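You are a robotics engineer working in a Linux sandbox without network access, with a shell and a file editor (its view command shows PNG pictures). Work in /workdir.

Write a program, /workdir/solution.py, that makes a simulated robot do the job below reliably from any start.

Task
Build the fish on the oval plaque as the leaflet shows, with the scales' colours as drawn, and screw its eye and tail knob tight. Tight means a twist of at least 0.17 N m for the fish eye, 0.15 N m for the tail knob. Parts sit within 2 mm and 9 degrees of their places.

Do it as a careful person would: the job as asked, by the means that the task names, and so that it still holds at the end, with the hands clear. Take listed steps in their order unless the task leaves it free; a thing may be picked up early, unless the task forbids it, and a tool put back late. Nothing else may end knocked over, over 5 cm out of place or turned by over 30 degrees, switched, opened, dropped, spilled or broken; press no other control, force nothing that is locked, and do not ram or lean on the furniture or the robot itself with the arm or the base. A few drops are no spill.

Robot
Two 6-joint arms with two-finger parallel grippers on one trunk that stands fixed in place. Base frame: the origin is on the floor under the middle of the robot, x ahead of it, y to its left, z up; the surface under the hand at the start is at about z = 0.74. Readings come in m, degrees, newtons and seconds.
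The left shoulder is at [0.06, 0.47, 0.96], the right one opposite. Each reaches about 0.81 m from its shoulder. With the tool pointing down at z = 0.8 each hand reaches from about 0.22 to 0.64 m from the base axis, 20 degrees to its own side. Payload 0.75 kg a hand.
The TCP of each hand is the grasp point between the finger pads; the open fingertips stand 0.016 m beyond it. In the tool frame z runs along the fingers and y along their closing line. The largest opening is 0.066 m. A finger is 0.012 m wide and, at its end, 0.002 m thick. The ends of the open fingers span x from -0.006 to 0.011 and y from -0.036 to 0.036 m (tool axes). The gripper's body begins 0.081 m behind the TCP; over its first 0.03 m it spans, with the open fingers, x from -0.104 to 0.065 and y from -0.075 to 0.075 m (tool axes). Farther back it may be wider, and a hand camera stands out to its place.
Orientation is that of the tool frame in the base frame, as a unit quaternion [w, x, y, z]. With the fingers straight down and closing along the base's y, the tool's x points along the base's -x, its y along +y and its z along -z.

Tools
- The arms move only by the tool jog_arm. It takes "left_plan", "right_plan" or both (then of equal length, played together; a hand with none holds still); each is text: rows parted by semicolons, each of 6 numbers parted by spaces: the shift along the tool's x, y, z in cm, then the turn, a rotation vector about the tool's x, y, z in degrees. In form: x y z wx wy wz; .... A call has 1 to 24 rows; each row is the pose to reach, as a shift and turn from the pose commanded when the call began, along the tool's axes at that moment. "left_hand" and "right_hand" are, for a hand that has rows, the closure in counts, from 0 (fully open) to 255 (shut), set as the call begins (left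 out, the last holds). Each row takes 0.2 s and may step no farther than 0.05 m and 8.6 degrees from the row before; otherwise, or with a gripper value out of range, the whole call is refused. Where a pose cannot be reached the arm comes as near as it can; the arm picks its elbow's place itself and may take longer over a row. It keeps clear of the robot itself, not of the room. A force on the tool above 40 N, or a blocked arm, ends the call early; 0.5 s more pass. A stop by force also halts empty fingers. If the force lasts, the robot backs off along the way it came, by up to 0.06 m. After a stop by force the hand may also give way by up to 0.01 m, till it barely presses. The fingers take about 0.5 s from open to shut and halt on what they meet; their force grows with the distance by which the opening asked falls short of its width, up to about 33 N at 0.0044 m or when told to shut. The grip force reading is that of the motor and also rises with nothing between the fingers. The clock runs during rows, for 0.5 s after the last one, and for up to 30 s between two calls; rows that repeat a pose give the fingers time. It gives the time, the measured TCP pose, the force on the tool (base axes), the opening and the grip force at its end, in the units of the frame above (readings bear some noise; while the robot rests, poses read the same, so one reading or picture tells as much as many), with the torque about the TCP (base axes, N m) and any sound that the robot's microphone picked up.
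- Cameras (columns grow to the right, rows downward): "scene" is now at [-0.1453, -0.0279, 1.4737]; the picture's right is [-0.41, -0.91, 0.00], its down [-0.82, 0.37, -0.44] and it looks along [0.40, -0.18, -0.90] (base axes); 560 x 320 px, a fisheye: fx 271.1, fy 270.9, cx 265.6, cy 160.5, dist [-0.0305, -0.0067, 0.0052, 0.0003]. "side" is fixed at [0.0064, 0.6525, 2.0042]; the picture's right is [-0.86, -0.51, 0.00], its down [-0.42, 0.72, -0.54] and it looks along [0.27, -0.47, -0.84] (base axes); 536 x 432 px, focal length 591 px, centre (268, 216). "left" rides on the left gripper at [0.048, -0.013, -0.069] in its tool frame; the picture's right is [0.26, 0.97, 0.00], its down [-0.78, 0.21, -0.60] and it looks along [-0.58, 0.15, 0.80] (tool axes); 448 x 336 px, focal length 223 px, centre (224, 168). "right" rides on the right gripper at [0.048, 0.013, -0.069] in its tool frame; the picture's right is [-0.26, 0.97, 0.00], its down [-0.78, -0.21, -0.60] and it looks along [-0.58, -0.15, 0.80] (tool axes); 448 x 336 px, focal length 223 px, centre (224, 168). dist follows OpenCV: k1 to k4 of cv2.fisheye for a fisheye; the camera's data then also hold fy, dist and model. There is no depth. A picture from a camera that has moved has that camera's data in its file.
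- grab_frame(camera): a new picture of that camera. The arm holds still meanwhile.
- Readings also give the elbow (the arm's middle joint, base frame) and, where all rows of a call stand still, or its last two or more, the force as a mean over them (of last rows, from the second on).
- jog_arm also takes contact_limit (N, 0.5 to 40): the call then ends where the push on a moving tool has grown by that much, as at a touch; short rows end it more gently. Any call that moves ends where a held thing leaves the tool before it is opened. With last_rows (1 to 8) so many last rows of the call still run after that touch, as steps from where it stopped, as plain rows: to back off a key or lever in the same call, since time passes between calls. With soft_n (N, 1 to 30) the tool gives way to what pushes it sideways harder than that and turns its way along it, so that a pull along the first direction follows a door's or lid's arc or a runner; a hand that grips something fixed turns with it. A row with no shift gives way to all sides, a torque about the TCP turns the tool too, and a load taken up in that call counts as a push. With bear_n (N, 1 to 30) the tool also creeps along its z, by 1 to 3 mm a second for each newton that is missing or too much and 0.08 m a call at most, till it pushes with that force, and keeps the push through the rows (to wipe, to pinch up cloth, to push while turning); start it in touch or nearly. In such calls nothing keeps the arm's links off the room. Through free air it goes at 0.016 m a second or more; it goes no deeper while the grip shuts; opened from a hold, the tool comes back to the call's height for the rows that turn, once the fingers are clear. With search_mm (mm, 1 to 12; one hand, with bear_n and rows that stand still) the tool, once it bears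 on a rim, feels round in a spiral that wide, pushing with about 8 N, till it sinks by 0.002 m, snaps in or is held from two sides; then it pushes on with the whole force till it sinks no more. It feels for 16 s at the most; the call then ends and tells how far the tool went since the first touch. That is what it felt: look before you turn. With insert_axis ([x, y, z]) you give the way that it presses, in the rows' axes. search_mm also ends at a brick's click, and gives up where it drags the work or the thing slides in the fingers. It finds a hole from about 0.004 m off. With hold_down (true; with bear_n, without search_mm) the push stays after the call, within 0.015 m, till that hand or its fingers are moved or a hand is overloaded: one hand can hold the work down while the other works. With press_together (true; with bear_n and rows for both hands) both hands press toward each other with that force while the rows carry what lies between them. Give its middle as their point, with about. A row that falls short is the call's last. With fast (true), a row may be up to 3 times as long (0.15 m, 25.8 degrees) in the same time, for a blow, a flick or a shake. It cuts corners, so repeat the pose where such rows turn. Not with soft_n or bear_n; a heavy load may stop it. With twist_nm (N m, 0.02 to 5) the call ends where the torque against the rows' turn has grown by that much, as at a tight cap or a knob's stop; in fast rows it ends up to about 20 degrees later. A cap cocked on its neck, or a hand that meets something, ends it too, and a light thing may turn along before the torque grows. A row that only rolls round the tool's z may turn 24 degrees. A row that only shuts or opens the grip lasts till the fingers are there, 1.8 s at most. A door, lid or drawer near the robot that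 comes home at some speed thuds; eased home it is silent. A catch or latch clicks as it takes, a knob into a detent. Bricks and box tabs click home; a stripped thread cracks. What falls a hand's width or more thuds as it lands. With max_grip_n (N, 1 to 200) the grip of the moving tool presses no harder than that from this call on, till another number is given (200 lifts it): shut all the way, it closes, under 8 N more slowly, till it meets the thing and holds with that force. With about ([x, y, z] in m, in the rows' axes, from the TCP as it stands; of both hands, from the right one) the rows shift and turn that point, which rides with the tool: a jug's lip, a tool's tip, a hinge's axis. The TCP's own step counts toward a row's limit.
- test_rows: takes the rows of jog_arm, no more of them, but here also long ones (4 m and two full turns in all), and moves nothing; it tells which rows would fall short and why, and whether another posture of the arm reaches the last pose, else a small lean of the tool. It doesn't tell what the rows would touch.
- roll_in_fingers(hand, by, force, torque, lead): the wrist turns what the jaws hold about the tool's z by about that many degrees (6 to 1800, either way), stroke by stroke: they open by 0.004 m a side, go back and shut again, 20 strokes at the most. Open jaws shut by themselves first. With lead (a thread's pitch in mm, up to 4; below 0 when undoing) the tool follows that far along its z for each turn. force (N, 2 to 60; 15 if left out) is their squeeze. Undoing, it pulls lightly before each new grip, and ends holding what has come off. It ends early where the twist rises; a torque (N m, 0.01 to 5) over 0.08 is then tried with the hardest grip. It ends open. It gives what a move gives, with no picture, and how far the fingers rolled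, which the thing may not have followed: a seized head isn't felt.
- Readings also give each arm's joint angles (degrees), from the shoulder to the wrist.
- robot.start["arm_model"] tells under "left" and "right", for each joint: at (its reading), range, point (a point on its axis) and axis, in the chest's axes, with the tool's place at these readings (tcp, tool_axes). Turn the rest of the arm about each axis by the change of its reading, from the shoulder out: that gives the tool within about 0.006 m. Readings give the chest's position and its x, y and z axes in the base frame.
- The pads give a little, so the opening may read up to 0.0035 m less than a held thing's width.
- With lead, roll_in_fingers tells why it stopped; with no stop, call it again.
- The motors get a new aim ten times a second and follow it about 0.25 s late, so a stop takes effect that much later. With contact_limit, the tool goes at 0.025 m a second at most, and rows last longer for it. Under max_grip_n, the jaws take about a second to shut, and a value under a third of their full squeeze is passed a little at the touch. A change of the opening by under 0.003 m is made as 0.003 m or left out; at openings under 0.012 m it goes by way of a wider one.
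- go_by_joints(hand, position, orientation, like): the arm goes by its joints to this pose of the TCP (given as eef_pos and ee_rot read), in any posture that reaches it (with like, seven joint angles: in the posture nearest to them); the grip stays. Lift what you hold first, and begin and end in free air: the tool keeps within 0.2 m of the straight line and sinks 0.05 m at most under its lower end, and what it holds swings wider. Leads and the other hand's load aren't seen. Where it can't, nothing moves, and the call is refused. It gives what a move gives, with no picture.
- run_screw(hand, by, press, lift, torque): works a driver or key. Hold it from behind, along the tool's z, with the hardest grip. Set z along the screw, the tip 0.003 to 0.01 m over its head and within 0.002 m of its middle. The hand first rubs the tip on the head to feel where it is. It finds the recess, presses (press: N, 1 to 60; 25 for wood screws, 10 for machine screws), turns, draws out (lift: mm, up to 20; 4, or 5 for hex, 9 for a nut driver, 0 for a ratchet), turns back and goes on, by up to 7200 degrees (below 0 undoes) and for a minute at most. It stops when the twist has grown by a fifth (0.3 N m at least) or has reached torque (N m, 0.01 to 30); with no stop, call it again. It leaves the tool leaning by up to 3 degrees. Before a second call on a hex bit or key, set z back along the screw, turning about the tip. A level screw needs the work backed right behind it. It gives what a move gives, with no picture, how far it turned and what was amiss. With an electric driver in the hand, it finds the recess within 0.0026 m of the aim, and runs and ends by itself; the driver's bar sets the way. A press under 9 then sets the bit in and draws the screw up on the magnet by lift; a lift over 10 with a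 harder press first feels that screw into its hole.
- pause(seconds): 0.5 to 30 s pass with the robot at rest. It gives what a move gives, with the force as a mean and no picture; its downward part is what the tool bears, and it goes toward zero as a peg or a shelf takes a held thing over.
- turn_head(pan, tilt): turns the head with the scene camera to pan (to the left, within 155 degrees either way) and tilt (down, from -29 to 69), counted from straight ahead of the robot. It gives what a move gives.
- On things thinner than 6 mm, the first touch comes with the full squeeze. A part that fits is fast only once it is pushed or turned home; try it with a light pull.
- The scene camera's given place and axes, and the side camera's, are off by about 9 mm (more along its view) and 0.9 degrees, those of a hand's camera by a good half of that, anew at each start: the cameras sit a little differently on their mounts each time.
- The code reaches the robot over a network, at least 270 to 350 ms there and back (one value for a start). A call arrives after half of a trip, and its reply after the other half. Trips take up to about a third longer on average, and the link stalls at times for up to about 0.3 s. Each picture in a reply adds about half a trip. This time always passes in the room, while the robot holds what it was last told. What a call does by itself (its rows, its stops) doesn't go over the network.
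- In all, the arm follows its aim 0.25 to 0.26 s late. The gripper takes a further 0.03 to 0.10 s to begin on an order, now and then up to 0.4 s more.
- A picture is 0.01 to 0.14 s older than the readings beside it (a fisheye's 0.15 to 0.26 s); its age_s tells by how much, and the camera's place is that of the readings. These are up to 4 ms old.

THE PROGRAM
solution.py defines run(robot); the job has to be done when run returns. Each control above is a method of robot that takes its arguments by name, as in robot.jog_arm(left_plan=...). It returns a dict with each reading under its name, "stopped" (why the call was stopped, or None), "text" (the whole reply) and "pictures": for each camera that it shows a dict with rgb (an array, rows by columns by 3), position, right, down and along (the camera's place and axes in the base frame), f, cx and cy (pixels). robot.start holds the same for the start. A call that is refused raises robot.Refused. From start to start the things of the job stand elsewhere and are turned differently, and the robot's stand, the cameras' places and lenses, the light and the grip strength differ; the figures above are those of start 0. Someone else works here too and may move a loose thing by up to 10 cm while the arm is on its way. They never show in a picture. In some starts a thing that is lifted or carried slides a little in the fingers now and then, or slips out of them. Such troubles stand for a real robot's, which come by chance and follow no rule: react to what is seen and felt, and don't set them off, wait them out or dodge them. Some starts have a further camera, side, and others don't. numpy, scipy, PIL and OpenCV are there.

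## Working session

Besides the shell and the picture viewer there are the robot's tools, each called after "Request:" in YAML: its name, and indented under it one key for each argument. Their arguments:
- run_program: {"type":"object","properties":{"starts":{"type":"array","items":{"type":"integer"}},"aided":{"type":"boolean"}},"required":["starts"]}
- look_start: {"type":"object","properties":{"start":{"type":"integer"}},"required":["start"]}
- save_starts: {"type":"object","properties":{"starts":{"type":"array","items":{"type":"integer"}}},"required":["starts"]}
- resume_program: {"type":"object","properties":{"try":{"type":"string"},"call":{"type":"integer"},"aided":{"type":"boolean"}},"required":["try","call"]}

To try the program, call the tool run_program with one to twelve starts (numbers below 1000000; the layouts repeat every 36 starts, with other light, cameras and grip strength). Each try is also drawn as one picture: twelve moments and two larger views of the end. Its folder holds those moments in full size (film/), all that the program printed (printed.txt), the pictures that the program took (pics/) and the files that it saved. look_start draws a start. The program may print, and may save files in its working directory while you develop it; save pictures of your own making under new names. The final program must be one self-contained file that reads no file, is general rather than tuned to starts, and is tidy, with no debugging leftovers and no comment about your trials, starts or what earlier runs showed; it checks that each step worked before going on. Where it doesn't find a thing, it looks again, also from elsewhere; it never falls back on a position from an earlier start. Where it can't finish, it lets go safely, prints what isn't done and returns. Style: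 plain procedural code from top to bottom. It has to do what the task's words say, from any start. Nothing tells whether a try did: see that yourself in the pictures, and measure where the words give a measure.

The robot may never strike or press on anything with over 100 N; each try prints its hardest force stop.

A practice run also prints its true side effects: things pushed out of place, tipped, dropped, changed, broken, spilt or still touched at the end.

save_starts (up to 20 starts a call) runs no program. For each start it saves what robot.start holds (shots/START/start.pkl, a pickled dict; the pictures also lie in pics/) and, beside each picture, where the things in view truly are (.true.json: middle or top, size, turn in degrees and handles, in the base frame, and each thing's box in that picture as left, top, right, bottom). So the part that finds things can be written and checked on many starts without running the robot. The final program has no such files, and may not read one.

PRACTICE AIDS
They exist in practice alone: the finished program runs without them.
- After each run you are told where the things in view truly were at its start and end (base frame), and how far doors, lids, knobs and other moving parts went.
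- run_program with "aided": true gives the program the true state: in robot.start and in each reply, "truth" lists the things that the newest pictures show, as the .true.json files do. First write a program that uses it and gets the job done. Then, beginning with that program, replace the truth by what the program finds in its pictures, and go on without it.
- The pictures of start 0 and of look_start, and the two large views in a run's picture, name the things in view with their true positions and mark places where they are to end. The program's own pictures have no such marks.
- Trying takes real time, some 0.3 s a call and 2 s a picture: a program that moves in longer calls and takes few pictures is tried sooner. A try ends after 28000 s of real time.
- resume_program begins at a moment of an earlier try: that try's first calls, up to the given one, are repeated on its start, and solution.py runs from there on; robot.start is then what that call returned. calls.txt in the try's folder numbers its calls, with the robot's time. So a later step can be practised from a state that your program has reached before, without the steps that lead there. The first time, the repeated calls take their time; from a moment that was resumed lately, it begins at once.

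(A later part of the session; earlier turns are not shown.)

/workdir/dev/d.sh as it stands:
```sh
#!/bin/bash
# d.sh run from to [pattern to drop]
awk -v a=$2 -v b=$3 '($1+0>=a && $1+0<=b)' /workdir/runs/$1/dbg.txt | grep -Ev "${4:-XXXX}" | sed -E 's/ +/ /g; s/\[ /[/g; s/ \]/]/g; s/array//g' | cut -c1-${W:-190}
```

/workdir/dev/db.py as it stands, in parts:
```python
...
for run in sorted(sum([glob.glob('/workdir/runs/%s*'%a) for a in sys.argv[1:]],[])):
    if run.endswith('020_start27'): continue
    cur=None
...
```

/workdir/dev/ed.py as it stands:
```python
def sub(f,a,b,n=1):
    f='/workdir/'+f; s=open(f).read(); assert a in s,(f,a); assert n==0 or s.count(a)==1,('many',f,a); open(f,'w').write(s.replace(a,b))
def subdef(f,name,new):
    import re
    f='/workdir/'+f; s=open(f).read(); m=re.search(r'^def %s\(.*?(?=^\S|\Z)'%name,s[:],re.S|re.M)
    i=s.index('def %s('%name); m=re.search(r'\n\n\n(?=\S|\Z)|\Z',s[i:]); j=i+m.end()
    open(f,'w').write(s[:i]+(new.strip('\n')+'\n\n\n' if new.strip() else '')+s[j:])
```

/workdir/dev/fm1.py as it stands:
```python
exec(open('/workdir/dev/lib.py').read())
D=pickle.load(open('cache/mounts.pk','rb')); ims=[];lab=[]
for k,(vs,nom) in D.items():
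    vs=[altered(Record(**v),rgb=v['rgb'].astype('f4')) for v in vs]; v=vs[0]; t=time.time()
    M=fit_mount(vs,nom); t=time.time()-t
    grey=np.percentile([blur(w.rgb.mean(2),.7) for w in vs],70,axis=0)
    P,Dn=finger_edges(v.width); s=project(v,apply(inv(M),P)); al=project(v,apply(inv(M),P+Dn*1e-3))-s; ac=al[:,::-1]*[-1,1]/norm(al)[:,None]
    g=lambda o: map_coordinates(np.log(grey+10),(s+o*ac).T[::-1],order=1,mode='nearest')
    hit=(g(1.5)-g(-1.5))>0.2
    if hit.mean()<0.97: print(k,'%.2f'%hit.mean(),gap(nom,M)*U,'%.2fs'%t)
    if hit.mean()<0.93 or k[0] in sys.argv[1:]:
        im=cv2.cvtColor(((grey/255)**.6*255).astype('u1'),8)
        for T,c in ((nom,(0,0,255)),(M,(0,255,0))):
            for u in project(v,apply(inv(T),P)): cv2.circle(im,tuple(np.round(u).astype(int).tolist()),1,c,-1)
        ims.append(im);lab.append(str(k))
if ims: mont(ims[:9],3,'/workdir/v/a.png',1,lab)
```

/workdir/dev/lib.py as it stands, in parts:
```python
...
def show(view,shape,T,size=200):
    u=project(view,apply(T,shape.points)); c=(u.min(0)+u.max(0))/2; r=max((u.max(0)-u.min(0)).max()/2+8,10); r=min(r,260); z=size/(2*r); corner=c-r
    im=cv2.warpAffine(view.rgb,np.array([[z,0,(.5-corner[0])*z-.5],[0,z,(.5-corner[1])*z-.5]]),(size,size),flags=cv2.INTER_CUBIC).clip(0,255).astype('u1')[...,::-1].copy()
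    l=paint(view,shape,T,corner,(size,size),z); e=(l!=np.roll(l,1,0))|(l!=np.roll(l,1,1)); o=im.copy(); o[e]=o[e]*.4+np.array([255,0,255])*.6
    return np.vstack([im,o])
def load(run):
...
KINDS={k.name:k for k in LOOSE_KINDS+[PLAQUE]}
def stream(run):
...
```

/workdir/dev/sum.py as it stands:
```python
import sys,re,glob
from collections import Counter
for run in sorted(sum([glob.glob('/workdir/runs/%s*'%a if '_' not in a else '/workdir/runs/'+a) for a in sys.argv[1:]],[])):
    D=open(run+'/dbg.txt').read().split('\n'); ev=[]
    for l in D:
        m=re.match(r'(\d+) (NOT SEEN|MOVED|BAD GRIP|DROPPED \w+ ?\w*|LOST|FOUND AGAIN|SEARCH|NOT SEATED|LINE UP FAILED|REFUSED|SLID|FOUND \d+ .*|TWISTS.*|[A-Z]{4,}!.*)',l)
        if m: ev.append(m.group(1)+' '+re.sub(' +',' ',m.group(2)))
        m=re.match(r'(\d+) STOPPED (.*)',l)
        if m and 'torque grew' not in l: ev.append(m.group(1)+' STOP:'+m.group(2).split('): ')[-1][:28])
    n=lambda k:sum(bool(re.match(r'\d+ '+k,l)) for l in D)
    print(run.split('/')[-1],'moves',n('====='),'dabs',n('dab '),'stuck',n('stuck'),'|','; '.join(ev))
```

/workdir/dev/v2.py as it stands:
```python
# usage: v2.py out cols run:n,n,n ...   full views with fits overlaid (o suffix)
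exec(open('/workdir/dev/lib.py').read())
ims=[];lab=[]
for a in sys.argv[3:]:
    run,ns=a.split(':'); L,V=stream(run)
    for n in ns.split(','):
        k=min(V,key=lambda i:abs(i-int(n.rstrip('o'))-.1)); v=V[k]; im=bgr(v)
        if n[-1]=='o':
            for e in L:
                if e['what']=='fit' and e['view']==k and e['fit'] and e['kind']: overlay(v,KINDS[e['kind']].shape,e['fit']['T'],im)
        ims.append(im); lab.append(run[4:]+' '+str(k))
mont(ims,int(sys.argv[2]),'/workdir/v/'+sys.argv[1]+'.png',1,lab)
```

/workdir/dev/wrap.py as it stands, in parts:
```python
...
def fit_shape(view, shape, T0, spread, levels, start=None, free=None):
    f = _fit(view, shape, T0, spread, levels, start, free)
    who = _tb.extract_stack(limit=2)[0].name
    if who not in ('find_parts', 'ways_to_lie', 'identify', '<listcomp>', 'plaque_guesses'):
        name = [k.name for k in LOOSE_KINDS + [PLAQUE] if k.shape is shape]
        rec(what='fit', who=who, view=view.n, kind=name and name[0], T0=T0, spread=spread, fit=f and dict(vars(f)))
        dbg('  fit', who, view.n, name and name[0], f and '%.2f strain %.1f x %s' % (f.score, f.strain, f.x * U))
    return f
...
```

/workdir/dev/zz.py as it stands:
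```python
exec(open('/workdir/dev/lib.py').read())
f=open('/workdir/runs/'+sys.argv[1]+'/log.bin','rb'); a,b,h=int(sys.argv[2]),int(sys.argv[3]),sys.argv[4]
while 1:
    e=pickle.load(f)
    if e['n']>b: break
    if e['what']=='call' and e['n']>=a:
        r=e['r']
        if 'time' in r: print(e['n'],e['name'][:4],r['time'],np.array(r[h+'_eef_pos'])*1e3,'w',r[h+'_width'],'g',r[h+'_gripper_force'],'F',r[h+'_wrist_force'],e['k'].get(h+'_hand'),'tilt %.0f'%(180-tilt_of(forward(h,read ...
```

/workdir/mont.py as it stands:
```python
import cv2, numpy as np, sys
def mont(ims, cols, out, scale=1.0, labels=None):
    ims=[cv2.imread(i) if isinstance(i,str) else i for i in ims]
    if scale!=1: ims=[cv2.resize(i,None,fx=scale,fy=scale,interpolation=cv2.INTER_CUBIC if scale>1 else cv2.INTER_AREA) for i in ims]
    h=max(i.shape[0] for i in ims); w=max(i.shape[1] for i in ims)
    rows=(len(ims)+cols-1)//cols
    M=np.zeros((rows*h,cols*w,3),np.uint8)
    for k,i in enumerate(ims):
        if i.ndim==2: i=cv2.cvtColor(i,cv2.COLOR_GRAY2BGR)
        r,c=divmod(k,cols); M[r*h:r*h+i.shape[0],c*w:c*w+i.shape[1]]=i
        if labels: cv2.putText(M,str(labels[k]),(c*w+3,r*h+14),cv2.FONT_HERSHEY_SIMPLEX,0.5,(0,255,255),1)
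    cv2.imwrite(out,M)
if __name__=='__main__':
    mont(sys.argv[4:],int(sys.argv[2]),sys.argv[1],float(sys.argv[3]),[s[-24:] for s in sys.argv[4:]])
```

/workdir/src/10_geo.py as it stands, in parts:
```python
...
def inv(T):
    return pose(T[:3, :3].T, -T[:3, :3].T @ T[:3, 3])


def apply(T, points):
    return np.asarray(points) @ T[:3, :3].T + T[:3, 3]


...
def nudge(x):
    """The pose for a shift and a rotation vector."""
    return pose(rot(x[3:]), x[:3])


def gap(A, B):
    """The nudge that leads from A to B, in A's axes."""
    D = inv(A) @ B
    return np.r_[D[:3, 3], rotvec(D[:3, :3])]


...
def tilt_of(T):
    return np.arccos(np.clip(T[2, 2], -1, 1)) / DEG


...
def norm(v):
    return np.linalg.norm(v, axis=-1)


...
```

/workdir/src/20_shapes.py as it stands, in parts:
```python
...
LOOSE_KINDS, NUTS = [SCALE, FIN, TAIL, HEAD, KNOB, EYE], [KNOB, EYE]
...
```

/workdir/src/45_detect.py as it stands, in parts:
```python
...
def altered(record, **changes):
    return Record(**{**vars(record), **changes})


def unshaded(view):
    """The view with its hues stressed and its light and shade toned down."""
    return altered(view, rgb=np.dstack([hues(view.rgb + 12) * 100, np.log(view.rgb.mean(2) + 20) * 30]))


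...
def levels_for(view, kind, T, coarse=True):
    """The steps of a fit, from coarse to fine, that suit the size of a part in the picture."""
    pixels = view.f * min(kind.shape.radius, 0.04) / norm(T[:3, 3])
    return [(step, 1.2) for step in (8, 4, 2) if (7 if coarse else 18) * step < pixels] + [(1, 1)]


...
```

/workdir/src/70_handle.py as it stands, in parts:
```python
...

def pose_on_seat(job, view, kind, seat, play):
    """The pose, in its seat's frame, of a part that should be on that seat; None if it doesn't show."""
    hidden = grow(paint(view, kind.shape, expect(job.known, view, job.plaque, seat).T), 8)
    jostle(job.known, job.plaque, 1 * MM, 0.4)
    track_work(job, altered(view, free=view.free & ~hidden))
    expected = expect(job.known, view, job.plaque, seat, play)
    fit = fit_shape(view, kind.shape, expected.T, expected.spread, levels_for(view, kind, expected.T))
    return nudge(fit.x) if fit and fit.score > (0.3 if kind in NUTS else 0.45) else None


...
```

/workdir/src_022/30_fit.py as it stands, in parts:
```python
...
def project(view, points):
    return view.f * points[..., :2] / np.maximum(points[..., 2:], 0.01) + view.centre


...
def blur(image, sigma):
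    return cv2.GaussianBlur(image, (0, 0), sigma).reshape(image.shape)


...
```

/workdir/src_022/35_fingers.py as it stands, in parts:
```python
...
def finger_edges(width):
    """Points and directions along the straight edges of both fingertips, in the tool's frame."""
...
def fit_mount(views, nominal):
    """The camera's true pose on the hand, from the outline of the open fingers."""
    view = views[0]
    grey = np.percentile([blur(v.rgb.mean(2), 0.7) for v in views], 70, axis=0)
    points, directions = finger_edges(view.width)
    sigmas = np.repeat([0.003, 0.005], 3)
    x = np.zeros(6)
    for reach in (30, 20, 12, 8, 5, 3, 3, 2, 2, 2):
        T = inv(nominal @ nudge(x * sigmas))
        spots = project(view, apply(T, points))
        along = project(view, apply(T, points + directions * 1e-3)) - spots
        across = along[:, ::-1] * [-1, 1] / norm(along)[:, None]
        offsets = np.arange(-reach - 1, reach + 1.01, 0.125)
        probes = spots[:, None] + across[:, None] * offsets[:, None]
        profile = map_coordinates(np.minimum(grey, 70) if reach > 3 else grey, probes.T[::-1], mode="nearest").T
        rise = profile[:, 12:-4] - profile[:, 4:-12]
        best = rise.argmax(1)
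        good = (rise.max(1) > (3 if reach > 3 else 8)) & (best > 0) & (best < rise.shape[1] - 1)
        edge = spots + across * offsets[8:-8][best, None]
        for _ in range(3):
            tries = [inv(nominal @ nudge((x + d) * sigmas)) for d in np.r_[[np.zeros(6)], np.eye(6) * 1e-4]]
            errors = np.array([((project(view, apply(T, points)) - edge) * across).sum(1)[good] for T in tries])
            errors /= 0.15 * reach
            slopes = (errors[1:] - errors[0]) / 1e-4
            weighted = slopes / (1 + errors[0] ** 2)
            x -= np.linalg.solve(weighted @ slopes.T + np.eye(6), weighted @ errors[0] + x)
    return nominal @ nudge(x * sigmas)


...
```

```bash
cd /workdir && python3 - <<'E'
s=open('/workdir/dev/ed.py').read().replace("f='/workdir/'+f;","f=_p(f);")
open('/workdir/dev/ed.py','w').write("import glob as _g\ndef _p(f): return '/workdir/'+f if '/' in f else _g.glob('/workdir/src/'+f+'*')[0]\n"+s)
exec(open('/workdir/dev/ed.py').read())
sub('35','''    points, directions = finger_edges(view.width)
''','''    capped = np.minimum(grey, np.median(grey[:len(grey) // 3]))
    points, directions = finger_edges(view.width)
''')
sub('35','np.minimum(grey, 70) if reach','capped if reach')
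sub('35','np.repeat([0.003, 0.005], 3)','np.array([0.003, 0.003, 0.006, 0.005, 0.005, 0.005])')
E
python3 dev/fm1.py; python3 - <<'E'
exec(open('/workdir/dev/lib.py').read())
D=pickle.load(open('cache/mounts.pk','rb')); rng=np.random.default_rng(0); bad=0;n=0
for k,(vs,nom) in D.items():
    vs=[altered(Record(**v),rgb=v['rgb'].astype('f4')) for v in vs]; M=fit_mount(vs,nom); P=finger_edges(.066)[0]
    for i in range(12):
        x=rng.normal(size=6)*[.004,.004,.008,.005,.005,.005]; M2=fit_mount(vs,M@nudge(x)); e=norm(apply(inv(M2),P)-apply(inv(M),P)).max(); n+=1
        if e>.0008: print(k,x*U,e*1e3)
print(n)
E
```

```text
('14', 'left') [-9.3  -0.88 -9.97 -0.21 -0.16 -0.09] 15.472538310858937
('3', 'left') [ 1.9   6.23 14.51  0.03  0.26  0.26] 20.313857900850525
('3', 'right') [-2.39  3.07 19.13 -0.48 -0.22  0.32] 29.72818971974046
('9', 'left') [-5.85  3.4  14.81 -0.28 -0.03 -0.2 ] 15.038052155089172
('9', 'right') [ 2.77  3.45 17.82 -0.02  0.34 -0.04] 11.651893288356597
('36', 'right') [-11.71  -2.12  -2.17  -0.13  -0.45  -0.07] 0.9537600237506351
('36', 'right') [ 3.59  8.82  5.85 -0.4  -0.76 -0.03] 9.023309610343778
('37', 'left') [ 0.76 11.5  -1.37 -0.27  0.07  0.33] 24.088257532806598
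('37', 'right') [ 2.34  1.8  22.8   0.64 -0.22  0.26] 22.317618575597646
('41', 'left') [-8.21  4.18 13.85  0.42 -0.29  0.12] 28.4132862090522
('46', 'left') [-8.07  7.83  5.04 -0.4   0.03 -0.32] 17.81161048127418
('46', 'right') [-7.66  2.   14.86 -0.24 -0.04  0.39] 26.080143344667107
('47', 'right') [-1.97  7.09  8.49 -0.16 -0.48 -0.32] 8.903995126500885
('47', 'right') [ 3.18  2.48 17.77 -0.02 -0.28 -0.33] 14.287020684206786
('48', 'right') [ 0.24  5.17 19.21  0.24 -0.05  0.22] 14.471350596954146
('51', 'right') [ 1.75  9.95 10.22 -0.39 -0.37  0.08] 3.9880588066918694
432
```

```bash
cd /workdir && python3 - <<'E'
exec(open('/workdir/dev/ed.py').read())
subdef('35','fit_mount','''
def edge_profiles(view, image, mount, offsets):
    """Where a mount puts the fingers' edges in the picture, the way out across them, and the image along that way."""
    points, directions = finger_edges(view.width)
    spots = project(view, apply(inv(mount), points))
    along = project(view, apply(inv(mount), points + directions * 1e-3)) - spots
    across = along[:, ::-1] * [-1, 1] / norm(along)[:, None]
    probes = spots[:, None] + across[:, None] * offsets[:, None]
    return spots, across, map_coordinates(image, probes.T[::-1], order=3 if len(offsets) > 2 else 0, mode="nearest").T


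def fit_mount(views, nominal):
    """The camera's true pose on the hand, from the outline of the open fingers."""
    view = views[0]
    grey = np.percentile([blur(v.rgb.mean(2), 0.7) for v in views], 70, axis=0)
    capped = np.minimum(grey, np.median(grey[:len(grey) // 3]))
    points, sigmas = finger_edges(view.width)[0], np.array([0.003, 0.003, 0.006, 0.005, 0.005, 0.005])
    x = max(np.pad(np.mgrid[-7:8, -7:8, -7:8].reshape(3, -1).T / 2, [(0, 0), (0, 3)]),
            key=lambda x: np.diff(edge_profiles(view, capped, nominal @ nudge(x * sigmas), np.array([-4, 4]))[2]).sum())
    for reach in (8, 5, 3, 3, 2, 2, 2):
        offsets = np.arange(-reach - 1, reach + 1.01, 0.125)
        spots, across, profile = edge_profiles(view, capped if reach > 3 else grey, nominal @ nudge(x * sigmas), offsets)
        rise = profile[:, 12:-4] - profile[:, 4:-12]
        best = rise.argmax(1)
        good = (rise.max(1) > 8) & (best > 0) & (best < rise.shape[1] - 1)
        edge = spots + across * offsets[8:-8][best, None]
        for _ in range(3):
            tries = [inv(nominal @ nudge((x + d) * sigmas)) for d in np.r_[[np.zeros(6)], np.eye(6) * 1e-4]]
            errors = np.array([((project(view, apply(T, points)) - edge) * across).sum(1)[good] for T in tries])
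            errors /= 0.15 * reach
            slopes = (errors[1:] - errors[0]) / 1e-4
            weighted = slopes / (1 + errors[0] ** 2)
            x -= np.linalg.solve(weighted @ slopes.T + np.eye(6), weighted @ errors[0] + x)
    return nominal @ nudge(x * sigmas)
''')
E
python3 dev/fm1.py; python3 - <<'E'
exec(open('/workdir/dev/lib.py').read())
D=pickle.load(open('cache/mounts.pk','rb')); rng=np.random.default_rng(0); bad=0;n=0; t=time.time()
for k,(vs,nom) in D.items():
    vs=[altered(Record(**v),rgb=v['rgb'].astype('f4')) for v in vs]; M=fit_mount(vs,nom); P=finger_edges(.066)[0]
    for i in range(6):
        x=rng.normal(size=6)*[.004,.004,.008,.005,.005,.005]; M2=fit_mount(vs,M@nudge(x)); e=norm(apply(inv(M2),P)-apply(inv(M),P)).max(); n+=1
        if e>.0008: print(k,x*U,e*1e3)
print(n,(time.time()-t)/n)
E
grep -B1 "GONE" runs/023_start{36,37,44,46,47,49}/dbg.txt | grep -v "^--" | sed 's/runs.023_//; s/.dbg.txt//; s/  */ /g' | cut -c1-120 | head -40
```

```text
216 0.9148301713996463
start36-236 fit track_part 236 scale 0.07 strain 0.1 x [-0.2 0.7 0.22 0.03 0.02 0.86]
start36:236 GONE! teal scale [0.41 0.1 ]
start37-60 fit track_part 60 scale 0.45 strain 1.5 x [-3.27 -0.75 -1.72 -0.01 0.26 0.02]
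start37:60 GONE! red scale [0.33 0.1 ]
start37-90 fit track_part 90 scale 0.44 strain 1.4 x [-3.48 -0.88 -1.19 -0.03 0.24 0.79]
start37:90 GONE! red scale [0.33 0.1 ]
start37-274 fit track_part 274 scale 0.21 strain 0.7 x [-0.6 1.27 -0.64 0.09 0.03 2.41]
start37:274 GONE! teal scale [0.54 0.08]
start44-88 fit track_part 88 scale 0.33 strain 1.0 x [-3.2 0.24 0.72 0.08 0.26 0.72]
start44:88 GONE! red scale [0.28 0.3 ]
start44-88 fit track_part 88 scale 0.43 strain 0.8 x [-1.23 -2.25 -0.34 -0.08 -0.02 0.11]
start44:88 GONE! red scale [0.38 0.28]
start44-88 fit track_part 88 scale 0.42 strain 4.2 x [-4.33 -0.25 -1.63 -0.25 0.18 0.35]
start44:88 GONE! teal scale [0.34 0.2 ]
start44-99 fit track_part 99 scale 0.39 strain 1.2 x [ 1.17 2.57 1.03 0.22 -0.18 -1.39]
start44:99 GONE! red scale [0.27 0.25]
start44-105 fit track_part 105 scale 0.38 strain 0.8 x [-1.26 1.66 0.66 0.12 -0.05 -0.03]
start44:105 GONE! teal scale [0.42 0.19]
start44-130 fit track_part 130 scale 0.40 strain 1.9 x [-2.01 -2.95 -0.46 -0.09 0.09 -0.14]
start44:130 GONE! red scale [0.38 0.28]
start44-136 fit track_part 136 scale 0.44 strain 0.6 x [-1.06 2.05 0.36 0.03 -0.01 1.25]
start44:136 GONE! red scale [0.24 0.1 ]
start44-305 fit track_part 305 tail knob 0.34 strain 0.8 x [ 1.31 1.53 -4.61 -0.04 -0.21 -1.62]
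start44:305 GONE! tail knob [ 0.21 -0.55]
start44-369 fit track_part 369 scale 0.44 strain 0.4 x [-0.26 -1.46 -0.02 -0.02 0.03 -0.4 ]
start44:369 GONE! red scale [0.34 0.06]
start44-402 fit track_part 402 scale 0.31 strain 3.5 x [-3.63 -1.47 -0.29 -0.01 0.01 -0.57]
start44:402 GONE! teal scale [0.35 0.19]
start44-402 fit track_part 402 scale 0.44 strain 3.7 x [-3.74 -2.75 0.09 -0.11 0.01 -1.44]
start44:402 GONE! teal scale [0.43 0.19]
start44-436 fit track_part 436 fin 0.08 strain 0.7 x [-0.46 0.59 1.51 0.29 -0.3 0.23]
start44:436 GONE! fin [0.16 0.37]
start46-169 fit track_part 169 scale 0.40 strain 2.1 x [ 4.26 2.12 -0.44 0.1 -0.26 0.88]
start46:169 GONE! teal scale [0.59 0.05]
start46-220 fit track_part 220 scale 0.04 strain 0.1 x [ 0.27 0.66 0.02 0.01 -0.01 0.78]
start46:220 GONE! red scale [0.35 0.06]
start47-109 fit track_part 109 scale 0.38 strain 1.5 x [ 3.49 2.03 -0.51 0.11 -0.18 -0.24]
start47:109 GONE! teal scale [0.42 0.09]
start49-125 fit track_part 125 scale 0.29 strain 1.7 x [-1.01 3.41 -2.74 0.37 0.04 1.04]
start49:125 GONE! teal scale [ 0.5 -0.03]
```

```bash
cd /workdir && python3 dev/v2.py a 3 023_start44:88o,105o,402o 023_start37:60o 023_start49:125o 023_start46:169o
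```

```text
(no output)
```

View /workdir/v/a.png

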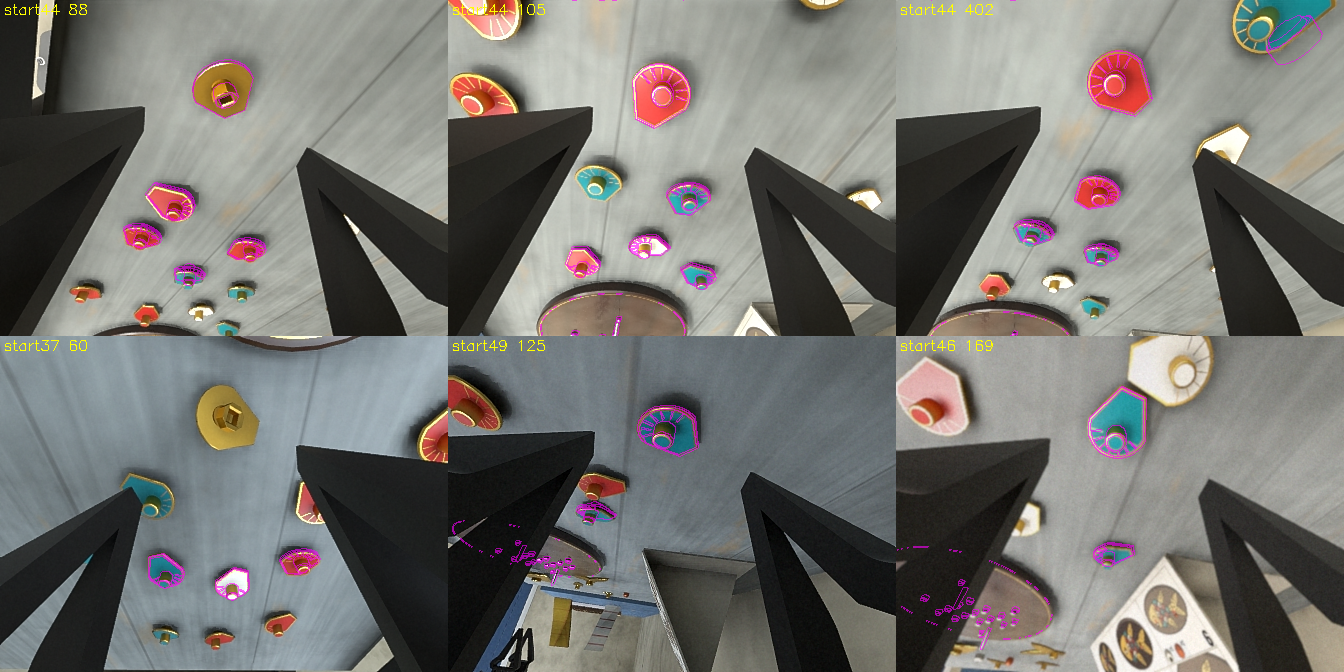

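```bash
cd /workdir && cat > dev/zf.py <<'E'
# zoomed fits: zf.py cols size maxscore run:n,n
exec(open('/workdir/dev/lib.py').read())
ims=[];lab=[]
for a in sys.argv[4:]:
    run,ns=a.split(':'); L,V=stream(run)
    for n in map(int,ns.split(',')):
        for e in L:
            if e['what']=='fit' and e['view']==n and e['fit'] and e['kind'] and e['kind']!='plaque' and e['fit']['score']<float(sys.argv[3]):
                ims.append(show(V[n],KINDS[e['kind']].shape,e['fit']['T'],int(sys.argv[2]))); lab.append('%s %d %.2f'%(run[9:],n,e['fit']['score']))
mont(ims,int(sys.argv[1]),'/workdir/v/a.png',1,lab)
E
python3 dev/zf.py 6 220 0.5 023_start44:88,402 023_start40:46
```

```text
(no output)
```

View /workdir/v/a.png

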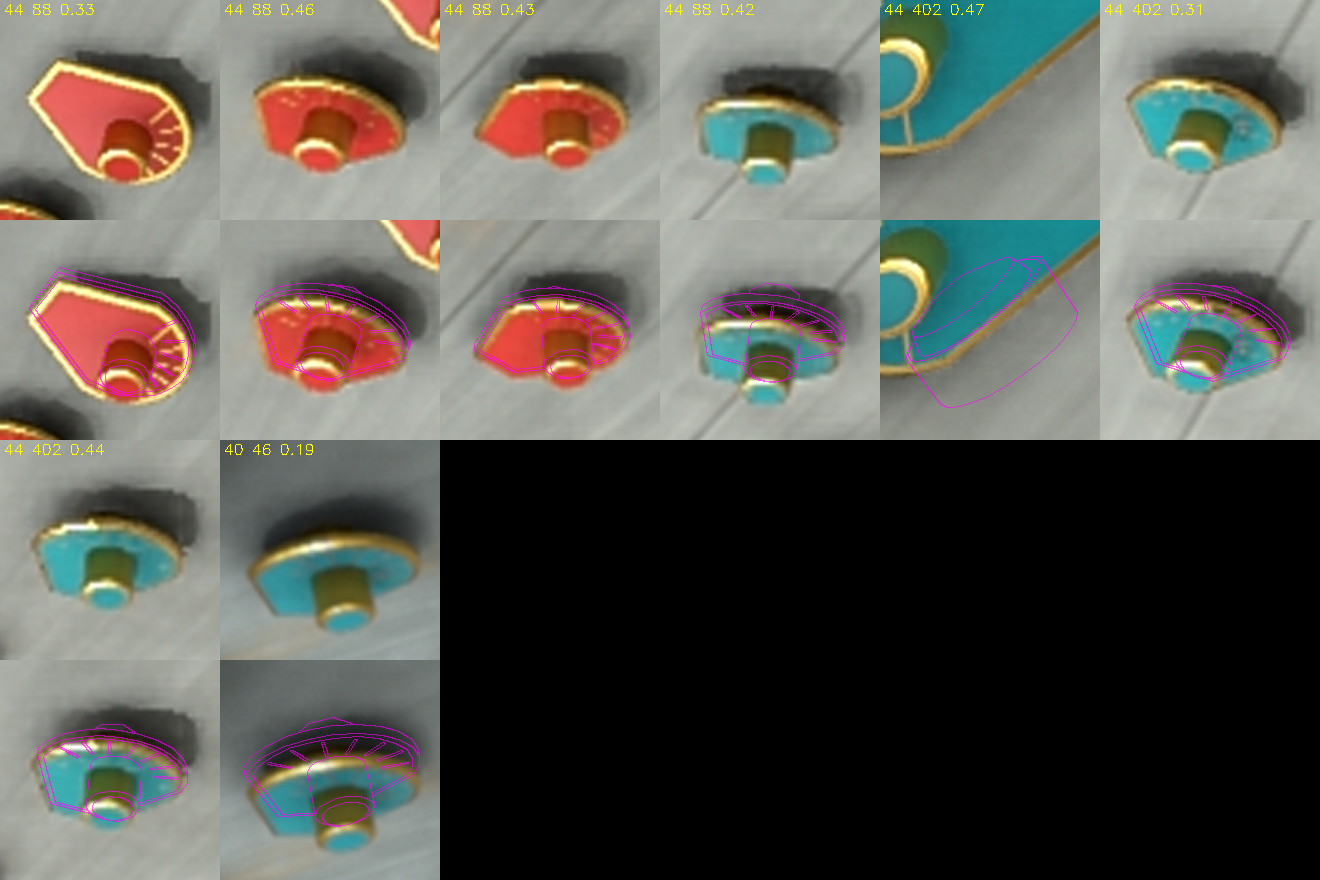

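```bash
cd /workdir && cat > dev/tp.py <<'E'
exec(open('/workdir/dev/lib.py').read())
R=[]
for s in sys.argv[1:]:
    L,V=stream('023_start'+s)
    for e in L:
        if e['what']=='fit' and e['who']=='track_part' and e['n']>45 and e['fit'] and e['kind']:
            v=V[e['view']]; k=KINDS[e['kind']]; T0=e['T0']
            if tilt_of(v.C@T0)>15: continue
            lv=levels_for(v,k,T0); a=fit_shape(v,k.shape,T0,e['spread'],lv); u=fit_shape(unshaded(v),k.shape,T0,e['spread'],lv)
            if not(a and u): continue
            b=fit_shape(v,k.shape,T0,e['spread'],[(1,1)],u.T)
            R.append((LOOSE_KINDS.index(k),a.score,u.score,b.score,norm(gap(a.T,b.T)[:3])*1e3,norm(T0[:3,3]),int(s),e['view']))
pickle.dump(R,open('/tmp/tp%s.pkl'%sys.argv[1],'wb'))
E
python3 dev/tp.py 44 37 49 42 & python3 dev/tp.py 36 47 51 48 43; wait; python3 - <<'E'
import pickle,numpy as np
np.set_printoptions(suppress=True,precision=2,linewidth=200)
R=np.array(pickle.load(open('/tmp/tp44.pkl','rb'))+pickle.load(open('/tmp/tp36.pkl','rb'))); print(len(R))
print('b better',(R[:,3]>R[:,1]+.05).sum(),'a better',(R[:,1]>R[:,3]+.05).sum())
for k in range(6):
    r=R[R[:,0]==k]; print(k,len(r),[np.percentile(r[:,i],[2,10,50]) for i in (1,2,3)])
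print(R[(np.maximum(R[:,1],R[:,3])<.5)|(R[:,1]>R[:,3]+.05)])
E
```

```text
748
b better 114 a better 6
0 487 [array([0.32, 0.48, 0.8 ]), array([0.62, 0.75, 0.85]), array([0.47, 0.65, 0.81])]
1 125 [array([0.24, 0.61, 0.72]), array([0.32, 0.8 , 0.89]), array([0.23, 0.63, 0.73])]
2 7 [array([0.66, 0.7 , 0.8 ]), array([0.89, 0.89, 0.91]), array([0.67, 0.71, 0.8 ])]
3 11 [array([0.59, 0.63, 0.69]), array([0.69, 0.69, 0.91]), array([0.64, 0.65, 0.71])]
4 71 [array([0.27, 0.52, 0.63]), array([0.28, 0.66, 0.82]), array([0.28, 0.52, 0.66])]
5 47 [array([0.65, 0.77, 0.86]), array([0.57, 0.69, 0.77]), array([0.65, 0.77, 0.86])]
[[  0.     0.14   0.48   0.19   4.95   0.15  44.    80.  ]
 [  0.     0.16   0.06   0.04   7.81   0.14  44.   122.  ]
 [  0.     0.18   0.07   0.06   9.57   0.15  44.   161.  ]
 [  0.     0.06   0.15   0.1   16.89   0.12  44.   186.  ]
 [  4.     0.34   0.5    0.34   0.47   0.3   44.   305.  ]
 [  0.     0.21   0.14   0.19   1.15   0.3   37.   274.  ]
 [  0.     0.7    0.93   0.63   6.66   0.29  49.   172.  ]
 [  1.     0.04   0.13   0.08   6.75   0.14  49.   287.  ]
 [  4.     0.35   0.46   0.37   0.77   0.14  42.    83.  ]
 [  0.     0.21   0.29   0.2    4.67   0.14  42.   265.  ]
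 [  1.     0.39   0.42   0.38   1.19   0.16  42.   340.  ]
 [  1.     0.1    0.09   0.07   7.55   0.17  36.    98.  ]
 [  1.     0.22   0.23   0.21   0.65   0.15  36.   124.  ]
 [  0.     0.07   0.09   0.1    1.36   0.27  36.   236.  ]
 [  0.     0.42   0.63   0.44   1.32   0.12  36.   352.  ]
 [  0.     0.44   0.59   0.44   0.98   0.12  36.   354.  ]
 [  1.     0.5    0.67   0.46   0.29   0.1   51.    64.  ]
 [  1.     0.62   0.76   0.47   0.7    0.12  51.   131.  ]
 [  1.     0.6    0.73   0.25   1.04   0.1   51.   133.  ]
 [  4.     0.22   0.17   0.23   2.57   0.14  48.    46.  ]
 [  4.     0.41   0.81   0.41   5.18   0.26  48.   115.  ]
 [  0.     0.33   0.67   0.32   2.49   0.17  48.   300.  ]
 [  4.     0.16   0.09   0.05  16.93   0.13  43.   176.  ]]
```

```bash
cd /workdir && cat > dev/tp.py <<'E'
exec(open('/workdir/dev/lib.py').read())
R=[]
for s in sys.argv[1:]:
    L,V=stream('020_start'+s)
    for e in L:
        if e['what']=='fit' and e['who']=='pose_on_seat' and e['fit'] and e['kind']:
            v=V[e['view']]; k=KINDS[e['kind']]; T0=e['T0']
            lv=levels_for(v,k,T0); a=fit_shape(v,k.shape,T0,e['spread'],lv); u=fit_shape(unshaded(v),k.shape,T0,e['spread'],lv)
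            if not(a and u): continue
            b=fit_shape(v,k.shape,T0,e['spread'],[(1,1)],u.T)
            R.append((LOOSE_KINDS.index(k),a.score,u.score,b.score,*a.x*U,*u.x*U,*b.x*U))
    del L,V
pickle.dump(R,open('/tmp/tp%s.pkl'%sys.argv[1],'wb'))
E
ls -d runs/020*; python3 dev/tp.py 3 2 9 ; python3 dev/tp.py 14 20 27; python3 - <<'E'
import pickle,numpy as np
np.set_printoptions(suppress=True,precision=2,linewidth=200)
R=np.array(pickle.load(open('/tmp/tp3.pkl','rb'))+pickle.load(open('/tmp/tp14.pkl','rb'))); print(len(R))
for k in range(6):
    r=R[R[:,0]==k]
    if len(r):
        print(k,len(r),'b better',(r[:,3]>r[:,1]+.05).sum(),'a better',(r[:,1]>r[:,3]+.05).sum(),*[np.percentile(r[:,i],[2,10,50]) for i in (1,2,3)])
        for j in (4,10,16): print('    ',r[:,j:j+6].mean(0),r[:,j:j+6].std(0))
E
```

```text
runs/020_start14
runs/020_start2
runs/020_start20
runs/020_start27
runs/020_start3
runs/020_start9
100
0 52 b better 2 a better 0 [0.57 0.67 0.77] [0.57 0.6  0.67] [0.56 0.67 0.77]
     [-0.26  0.19 -1.22  0.23  0.11  0.21] [0.8  0.38 1.1  0.75 1.25 0.74]
     [-0.04  0.01 -0.73 -0.27 -0.43  0.08] [0.57 0.36 1.44 0.75 1.09 0.67]
     [-0.27  0.21 -1.4   0.17 -0.06  0.22] [0.7  0.4  1.1  0.49 1.49 0.63]
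1 11 b better 0 a better 0 [0.8  0.82 0.89] [0.71 0.8  0.83] [0.8  0.85 0.89]
     [-0.29  0.3   0.52  0.23 -0.29 -0.14] [0.41 0.4  1.03 0.71 0.81 0.41]
     [-0.62  0.33  1.98  0.27 -0.03 -0.15] [0.41 0.3  0.92 1.04 0.73 0.45]
     [-0.53  0.32  0.89  0.62  0.18 -0.17] [0.34 0.36 0.84 1.04 0.73 0.42]
2 5 b better 0 a better 0 [0.75 0.76 0.79] [0.71 0.72 0.76] [0.75 0.76 0.79]
     [ 0.33  0.04 -1.13 -0.54  0.77 -0.13] [0.28 0.4  1.04 0.54 0.46 0.12]
     [ 0.72 -0.02  0.58 -0.43  0.01 -0.18] [0.24 0.32 0.71 0.43 0.49 0.14]
     [ 0.46  0.01 -0.57 -0.52  0.28 -0.14] [0.35 0.4  1.2  0.36 0.39 0.12]
3 2 b better 0 a better 0 [0.78 0.78 0.81] [0.53 0.54 0.56] [0.78 0.78 0.8 ]
     [-0.52  0.71  0.24 -0.    0.29 -0.25] [0.02 0.3  0.02 0.01 0.2  0.2 ]
     [-0.78  0.46  1.    0.02  1.07  0.04] [0.24 0.27 0.36 0.22 0.01 0.33]
     [-0.53  0.7   0.27  0.2   0.31 -0.2 ] [0.01 0.28 0.   0.13 0.23 0.23]
4 21 b better 0 a better 0 [0.4  0.4  0.51] [0.33 0.36 0.47] [0.4  0.42 0.51]
     [-0.08 -0.17 -0.89  0.58  0.27 -0.  ] [0.19 0.17 1.22 0.21 0.32 0.04]
     [-0.   -0.22 -1.05  0.4   0.24  0.01] [0.16 0.15 1.54 0.16 0.19 0.03]
     [-0.03 -0.17 -1.08  0.75  0.28 -0.01] [0.17 0.16 1.42 0.28 0.32 0.05]
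5 9 b better 0 a better 0 [0.52 0.52 0.56] [0.56 0.58 0.59] [0.51 0.51 0.55]
     [ 0.11  0.32  0.67 -0.1   0.65 -0.01] [0.13 0.06 1.7  0.11 0.17 0.04]
     [-0.19  0.33  1.26 -0.65 -0.52  0.02] [0.08 0.05 1.7  0.09 0.08 0.07]
     [ 0.19  0.32  0.65 -0.13  0.48 -0.04] [0.1  0.05 1.74 0.13 0.16 0.05]
```

```bash
cd /workdir && for d in runs/01[4-9]_* runs/020_* runs/023_*; do n=$(grep -c " grip " $d/dbg.txt 2>/dev/null); k=$(grep -c "held thing left" $d/dbg.txt 2>/dev/null); s=$(grep -c "SLID" $d/dbg.txt 2>/dev/null); echo -n "${d:5:3}/${d:14}:$n,$k,$s "; done; echo; python3 dev/sum.py 020 | cut -c1-600; python3 dev/v2.py a 3 023_start47:142o,139o,225o 023_start42:368o,371o 023_start46:131o
```

```text
014/11:7,0,1 014/13:7,0,0 014/2:6,0,3 014/5:7,1,0 015/11:3,0,0 015/13:5,0,2 015/2:7,0,0 015/5:4,0,0 016/11:0,0,1 017/5:0,0,1 018/11:0,0,6 019/5:0,0,2 020/14:12,0,0 020/2:27,1,7 020/20:28,0,6 020/27:6,1,0 020/3:31,0,3 020/9:17,2,2 023/36:14,1,0 023/37:13,0,2 023/40:3,0,0 023/41:6,0,0 023/42:13,0,0 023/43:10,0,0 023/44:12,1,2 023/46:9,0,1 023/47:12,0,0 023/48:10,0,0 023/49:12,0,0 023/51:8,1,1 
020_start14 moves 20 dabs 10 stuck 1 | 44 FOUND 20 ['tail knob']
020_start2 moves 28 dabs 27 stuck 7 | 44 FOUND 17 ['fin', 'fin', 'tail knob']; 62 SLID; 69 SEARCH; 72 REFUSED; 73 REFUSED; 74 REFUSED; 100 SEARCH; 226 SLID; 243 SLID; 287 SLID; 411 NOT SEEN; 416 FOUND AGAIN; 437 SLID; 521 SLID; 657 SLID; 690 SEARCH; 693 REFUSED; 694 REFUSED; 695 REFUSED; 721 SEARCH; 829 TWISTS [ 0.05 0.04 0.03 -0.01 0.03 -0.01 -0.07 -0.06 -0.16 -0.13 -0.08 -0.06]; 848 TWISTS [ 0.09 0.07 0.13 0.06 -0.01 0.04 -0.05 -0.14 -0.17 -0.07 -0.09 -0.06]; 869 TWISTS [ 0.1 0.1 0.15 0.1 0.02 0.06 0.03 -0.06 -0.07 -0.08 -0.13 -0.14]; 888 TWISTS [ 0.14 0.17 0.17 0.17 0.03 0.14 0.13 0.07 -0.1
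020_start20 moves 30 dabs 28 stuck 12 | 44 FOUND 20 ['white scale', 'white scale', 'white scale']; 137 SLID; 190 NOT SEEN; 193 FOUND AGAIN; 271 DROPPED white scale; 279 LOST; 306 SLID; 374 SLID; 399 SLID; 457 NOT SEEN; 465 LOST; 492 SLID; 627 SLID; 689 SEARCH; 705 REFUSED; 706 REFUSED; 707 REFUSED; 720 SEARCH; 721 REFUSED; 722 REFUSED; 723 REFUSED; 749 SEARCH; 754 REFUSED; 780 SEARCH; 798 REFUSED; 811 SEARCH; 825 REFUSED; 826 REFUSED; 827 REFUSED; 840 SEARCH; 841 REFUSED; 842 REFUSED; 843 REFUSED; 869 SEARCH; 874 REFUSED; 900 SEARCH; 918 REFUSED
020_start27 moves 8 dabs 29 stuck 28 | 44 FOUND 18 ['fin', 'fin', 'teal scale', 'white scale', 'teal scale', 'white scale', 'teal scale', 'teal scale', 'white scale', 'head']; 60 LINE UP FAILED; 65 LINE UP FAILED; 70 LINE UP FAILED; 91 LINE UP FAILED; 96 LINE UP FAILED; 101 LINE UP FAILED; 120 STOP:the held thing left the tool; 121 DROPPED fin; 125 FOUND AGAIN; 146 SEARCH; 149 REFUSED; 150 REFUSED; 151 REFUSED; 177 SEARCH; 197 REFUSED; 198 REFUSED; 199 REFUSED; 206 SEARCH; 230 REFUSED; 237 SEARCH; 242 REFUSED; 257 MOVED; 262 NOT SEEN; 265 FOUND AGAIN
020_start3 moves 32 dabs 25 stuck 4 | 44 FOUND 20 ['white scale', 'white scale', 'white scale']; 243 NOT SEEN; 251 LOST; 409 SLID; 452 SLID; 665 SLID; 781 TWISTS [0.21 0.34]; 859 TWISTS [0.1 0.4]
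020_start9 moves 18 dabs 36 stuck 23 | 44 FOUND 18 ['red scale', 'red scale', 'red scale', 'red scale', 'red scale', 'red scale']; 71 SLID; 135 STOP:the held thing left the tool; 136 DROPPED fin; 140 FOUND AGAIN; 285 MOVED; 296 SLID; 457 STOP:the held thing left the tool; 458 LINE UP FAILED; 458 DROPPED teal scale; 465 LOST; 465 SEARCH; 467 REFUSED; 468 REFUSED; 469 REFUSED; 495 SEARCH; 500 REFUSED; 526 SEARCH; 544 REFUSED; 557 SEARCH; 571 REFUSED; 572 REFUSED; 573 REFUSED; 586 SEARCH; 587 REFUSED; 588 REFUSED; 589 REFUSED; 615 SEARCH; 620 REFUSED; 646 SEARCH; 664 REFUSED
```

View /workdir/v/a.png

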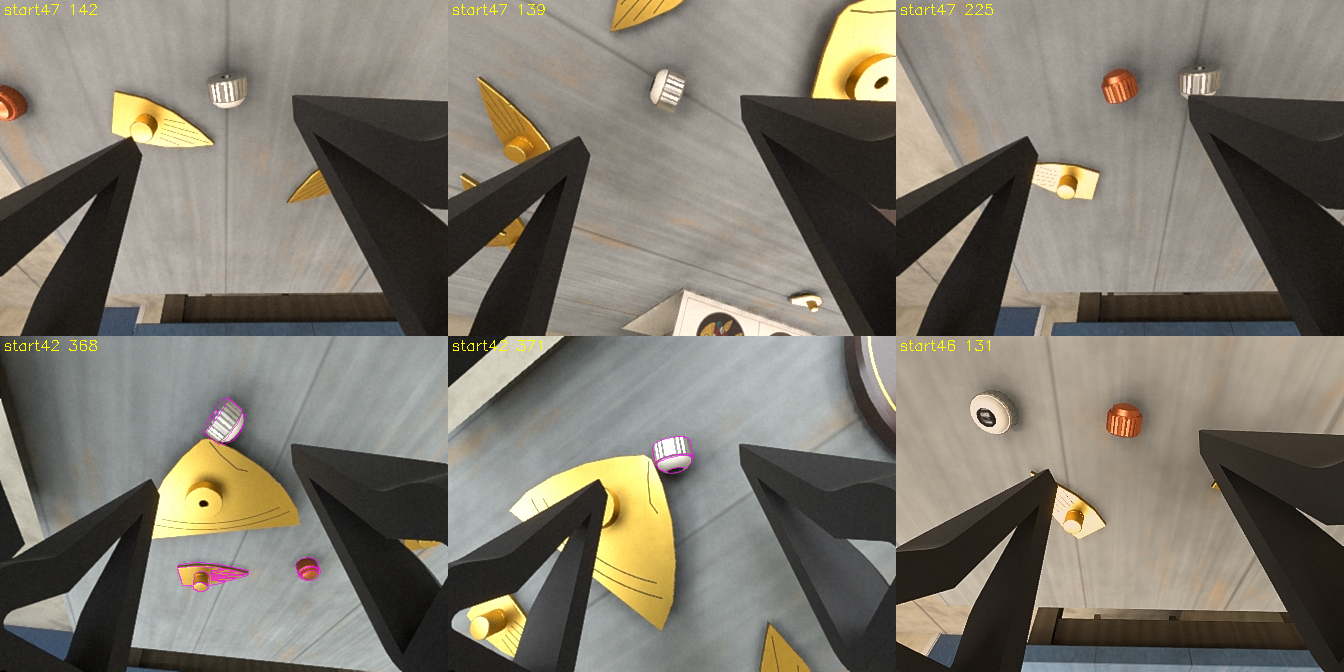

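```bash
cd /workdir && W=150 dev/d.sh 023_start48 153 168 'track_plaque|track_work|fit'; python3 dev/zz.py 023_start48 153 168 left; W=150 dev/d.sh 023_start37 125 141 'fit'; python3 dev/v2.py a 3 023_start48:161o 023_start43:118o,267o 023_start37:389o,408o 023_start36:69o
```

```text
155 sighted [0.91 -2.27 4.62 -1.43 -0.25 0.96] tool off [7.52 2.27 -43.33 0.81 -1.36 0.18]
157 sighted [1.08 -2.25 4.94 -1.37 -0.91 1.42] tool off [-0.73 -1.4 -15.37 1.33 -0.05 0.52]
159 sighted [0.89 -1.94 5.21 -1.22 -0.78 1.46] tool off [-2.9 -1.48 -13.04 -0.48 0.3 2.09]
161 sighted [1.03 -2.02 5.24 -1.45 -0.81 1.16] tool off [-3.18 -1.67 -13.35 -0.91 0.13 2.98]
163 sighted [1.16 -2.07 5.4 -1.19 -0.9 1.53] tool off [-3.15 -1.35 -13.23 -0.24 0.35 2.64]
165 sighted [1.13 -2.14 5.49 -1.24 -0.99 1.47] tool off [-3.52 -1.41 -13.13 -0.57 0.24 3.21]
167 sighted [1.18 -1.95 5.67 -1.18 -0.72 1.09] tool off [-3.54 -1.69 -13.46 -1.18 0.33 3.3]
153 jog_ 331.2 [540.2 198.8 835.4] w 0.066 g 0.1 F [0.7, -0.1, -5.1] None tilt 2
154 jog_ 334.3 [517.  175.3 789.6] w 0.066 g 0.2 F [-5.6, 4.4, 3.0] 0 tilt 41
156 jog_ 336.9 [524.2 186.5 762.6] w 0.066 g 0.0 F [-8.4, 8.6, 4.1] 0 tilt 42
158 jog_ 339.0 [525.6 186.6 759.3] w 0.066 g 0.4 F [-1.0, -6.6, 14.0] 0 tilt 43
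160 jog_ 341.1 [525.5 186.2 759.1] w 0.066 g 0.2 F [-4.4, -3.3, 14.4] 0 tilt 43
162 jog_ 343.2 [525.5 186.4 759.2] w 0.066 g 0.4 F [-15.0, 8.9, 15.1] 0 tilt 43
164 jog_ 345.3 [525.2 185.8 759.1] w 0.066 g 0.1 F [-2.6, -5.5, 14.7] 0 tilt 43
166 jog_ 347.4 [525.1 185.8 759. ] w 0.066 g 0.3 F [-7.0, 0.3, 13.7] 0 tilt 43
168 jog_ 349.6 [525.3 186.  759.1] w 0.066 g 0.1 F [-13.2, 7.8, 15.8] 0 tilt 43
128 sighted [2.79 5.17 0.11 -2.29 -0.85 -4.52] tool off [0.06 7.42 -35.89 4.61 -1.63 1.81]
130 sighted [2.87 4.5 -0.17 -2.96 -0.76 -5.03] tool off [2.4 -0.58 -17.26 0.5 -0.15 0.77]
132 sighted [2.75 3.58 -0.14 -3.26 -0.73 -4.53] tool off [0.83 1.53 -4.24 -0.64 -0.24 0.15]
134 sighted [2.84 2.97 -0.2 -3. -0.81 -3.95] tool off [1.35 2.07 -4.42 -0.81 0.23 -0.51]
136 sighted [2.98 2.6 -0.33 -3.03 -0.93 -3.28] tool off [1.1 2.05 -4.31 -0.88 -0.12 -0.22]
138 sighted [2.87 2.53 -0.28 -3.14 -0.72 -3.44] tool off [0.81 2.12 -4.13 -0.39 0.24 0.46]
140 sighted [2.9 2.44 -0.27 -3.2 -0.81 -2.95] tool off [0.86 2.15 -3.98 -0.72 0.02 0.02]
```

View /workdir/v/a.png

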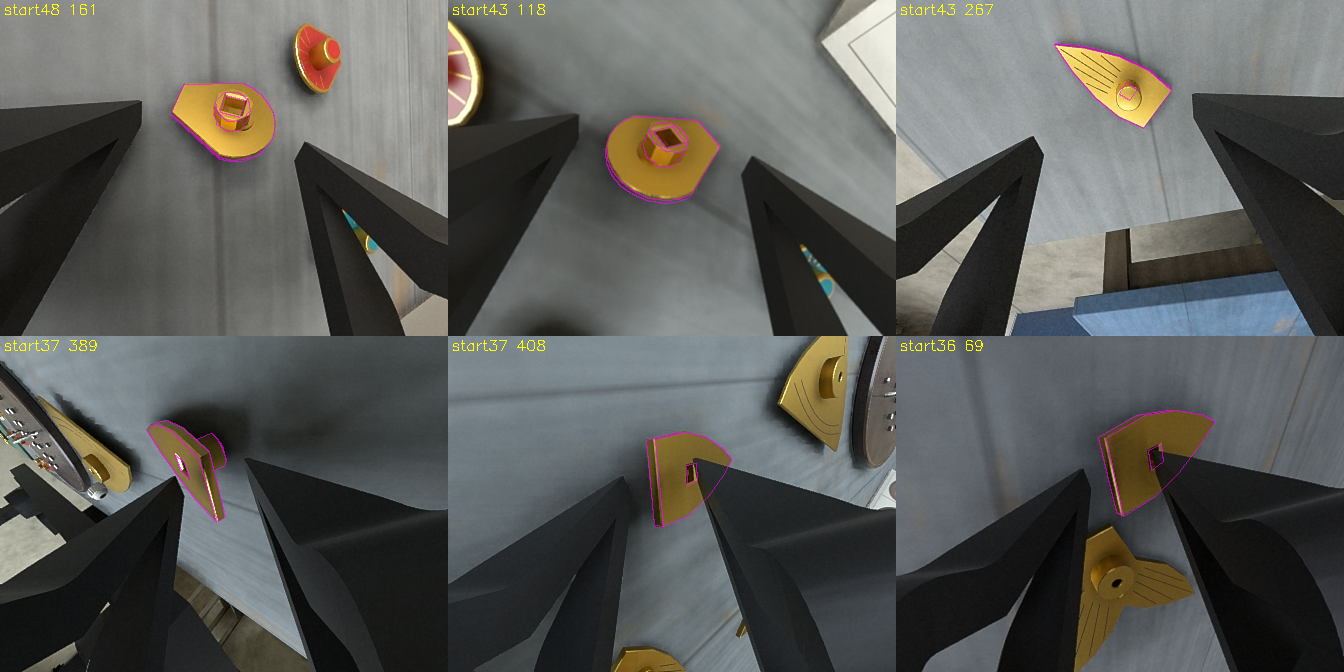

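```bash
cd /workdir && grep -B2 "BAD GRIP" runs/023_start{36,37,41,43,47,48,49}/dbg.txt | grep -v "^--" | grep -v BAD | sed 's/runs.023_start//; s/.dbg.txt//; s/  */ /g; s/sighted.*tool//' | paste - - | cut -c1-150
```

```text
36-69  off [-0.97 -1.37 -0.23 -0.2 0.08 0.07]	36-70 grip 0.0 0.004
36-288  off [-0.4 1.44 -0.98 0.01 0.66 0.35]	36-289 grip 0.0079 0.004
37-81  off [ 0.46 -3.39 0.55 -2.72 -1.4 -0.9 ]	37-82 grip 0.0269 0.013522961568046958
37-389  off [-0.76 2.31 -0.32 -0.54 0.73 -0.1 ]	37-390 grip 0.0076 0.004
37-408  off [-0.56 -1.71 -0.01 0.06 0.23 0.56]	37-409 grip 0.0078 0.004
41-217  off [ 0.85 -0.35 0.11 1.1 0.62 0.47]	41-218 grip 0.0 0.04372574888154965
41-237  off [-1.46 -2.06 -1.17 3.47 2.35 7.71]	41-238 grip 0.0248 0.013946725773284438
41-276  off [ 0.32 1.62 -0.36 -5.59 -0.62 7.91]	41-277 grip 0.0241 0.013946725773284437
43-118  off [ 0.67 1.51 -1.08 -0.09 -1.11 -0.36]	43-119 grip 0.0 0.042382714605196936
47-257  off [-1.1 0.15 -1.41 -0.37 -0.05 1. ]	47-258 grip 0.0 0.020399999999999998
47-321  off [-0.02 1.06 0.13 -0.04 -0.75 -0.28]	47-322 grip 0.0249 0.013522961568046955
48-391  off [ 0.07 -0.39 -2.35 0.08 -0.29 0.58]	48-392 grip 0.0014 0.04372574888154965
49-184  off [-0.75 1.01 -0.49 1.05 0.21 0.25]	49-185 grip 0.0 0.04372574888154965
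49-256  off [ 0.06 0.26 -0.77 -0.53 -0.24 -0.09]	49-257 grip 0.0 0.004
```

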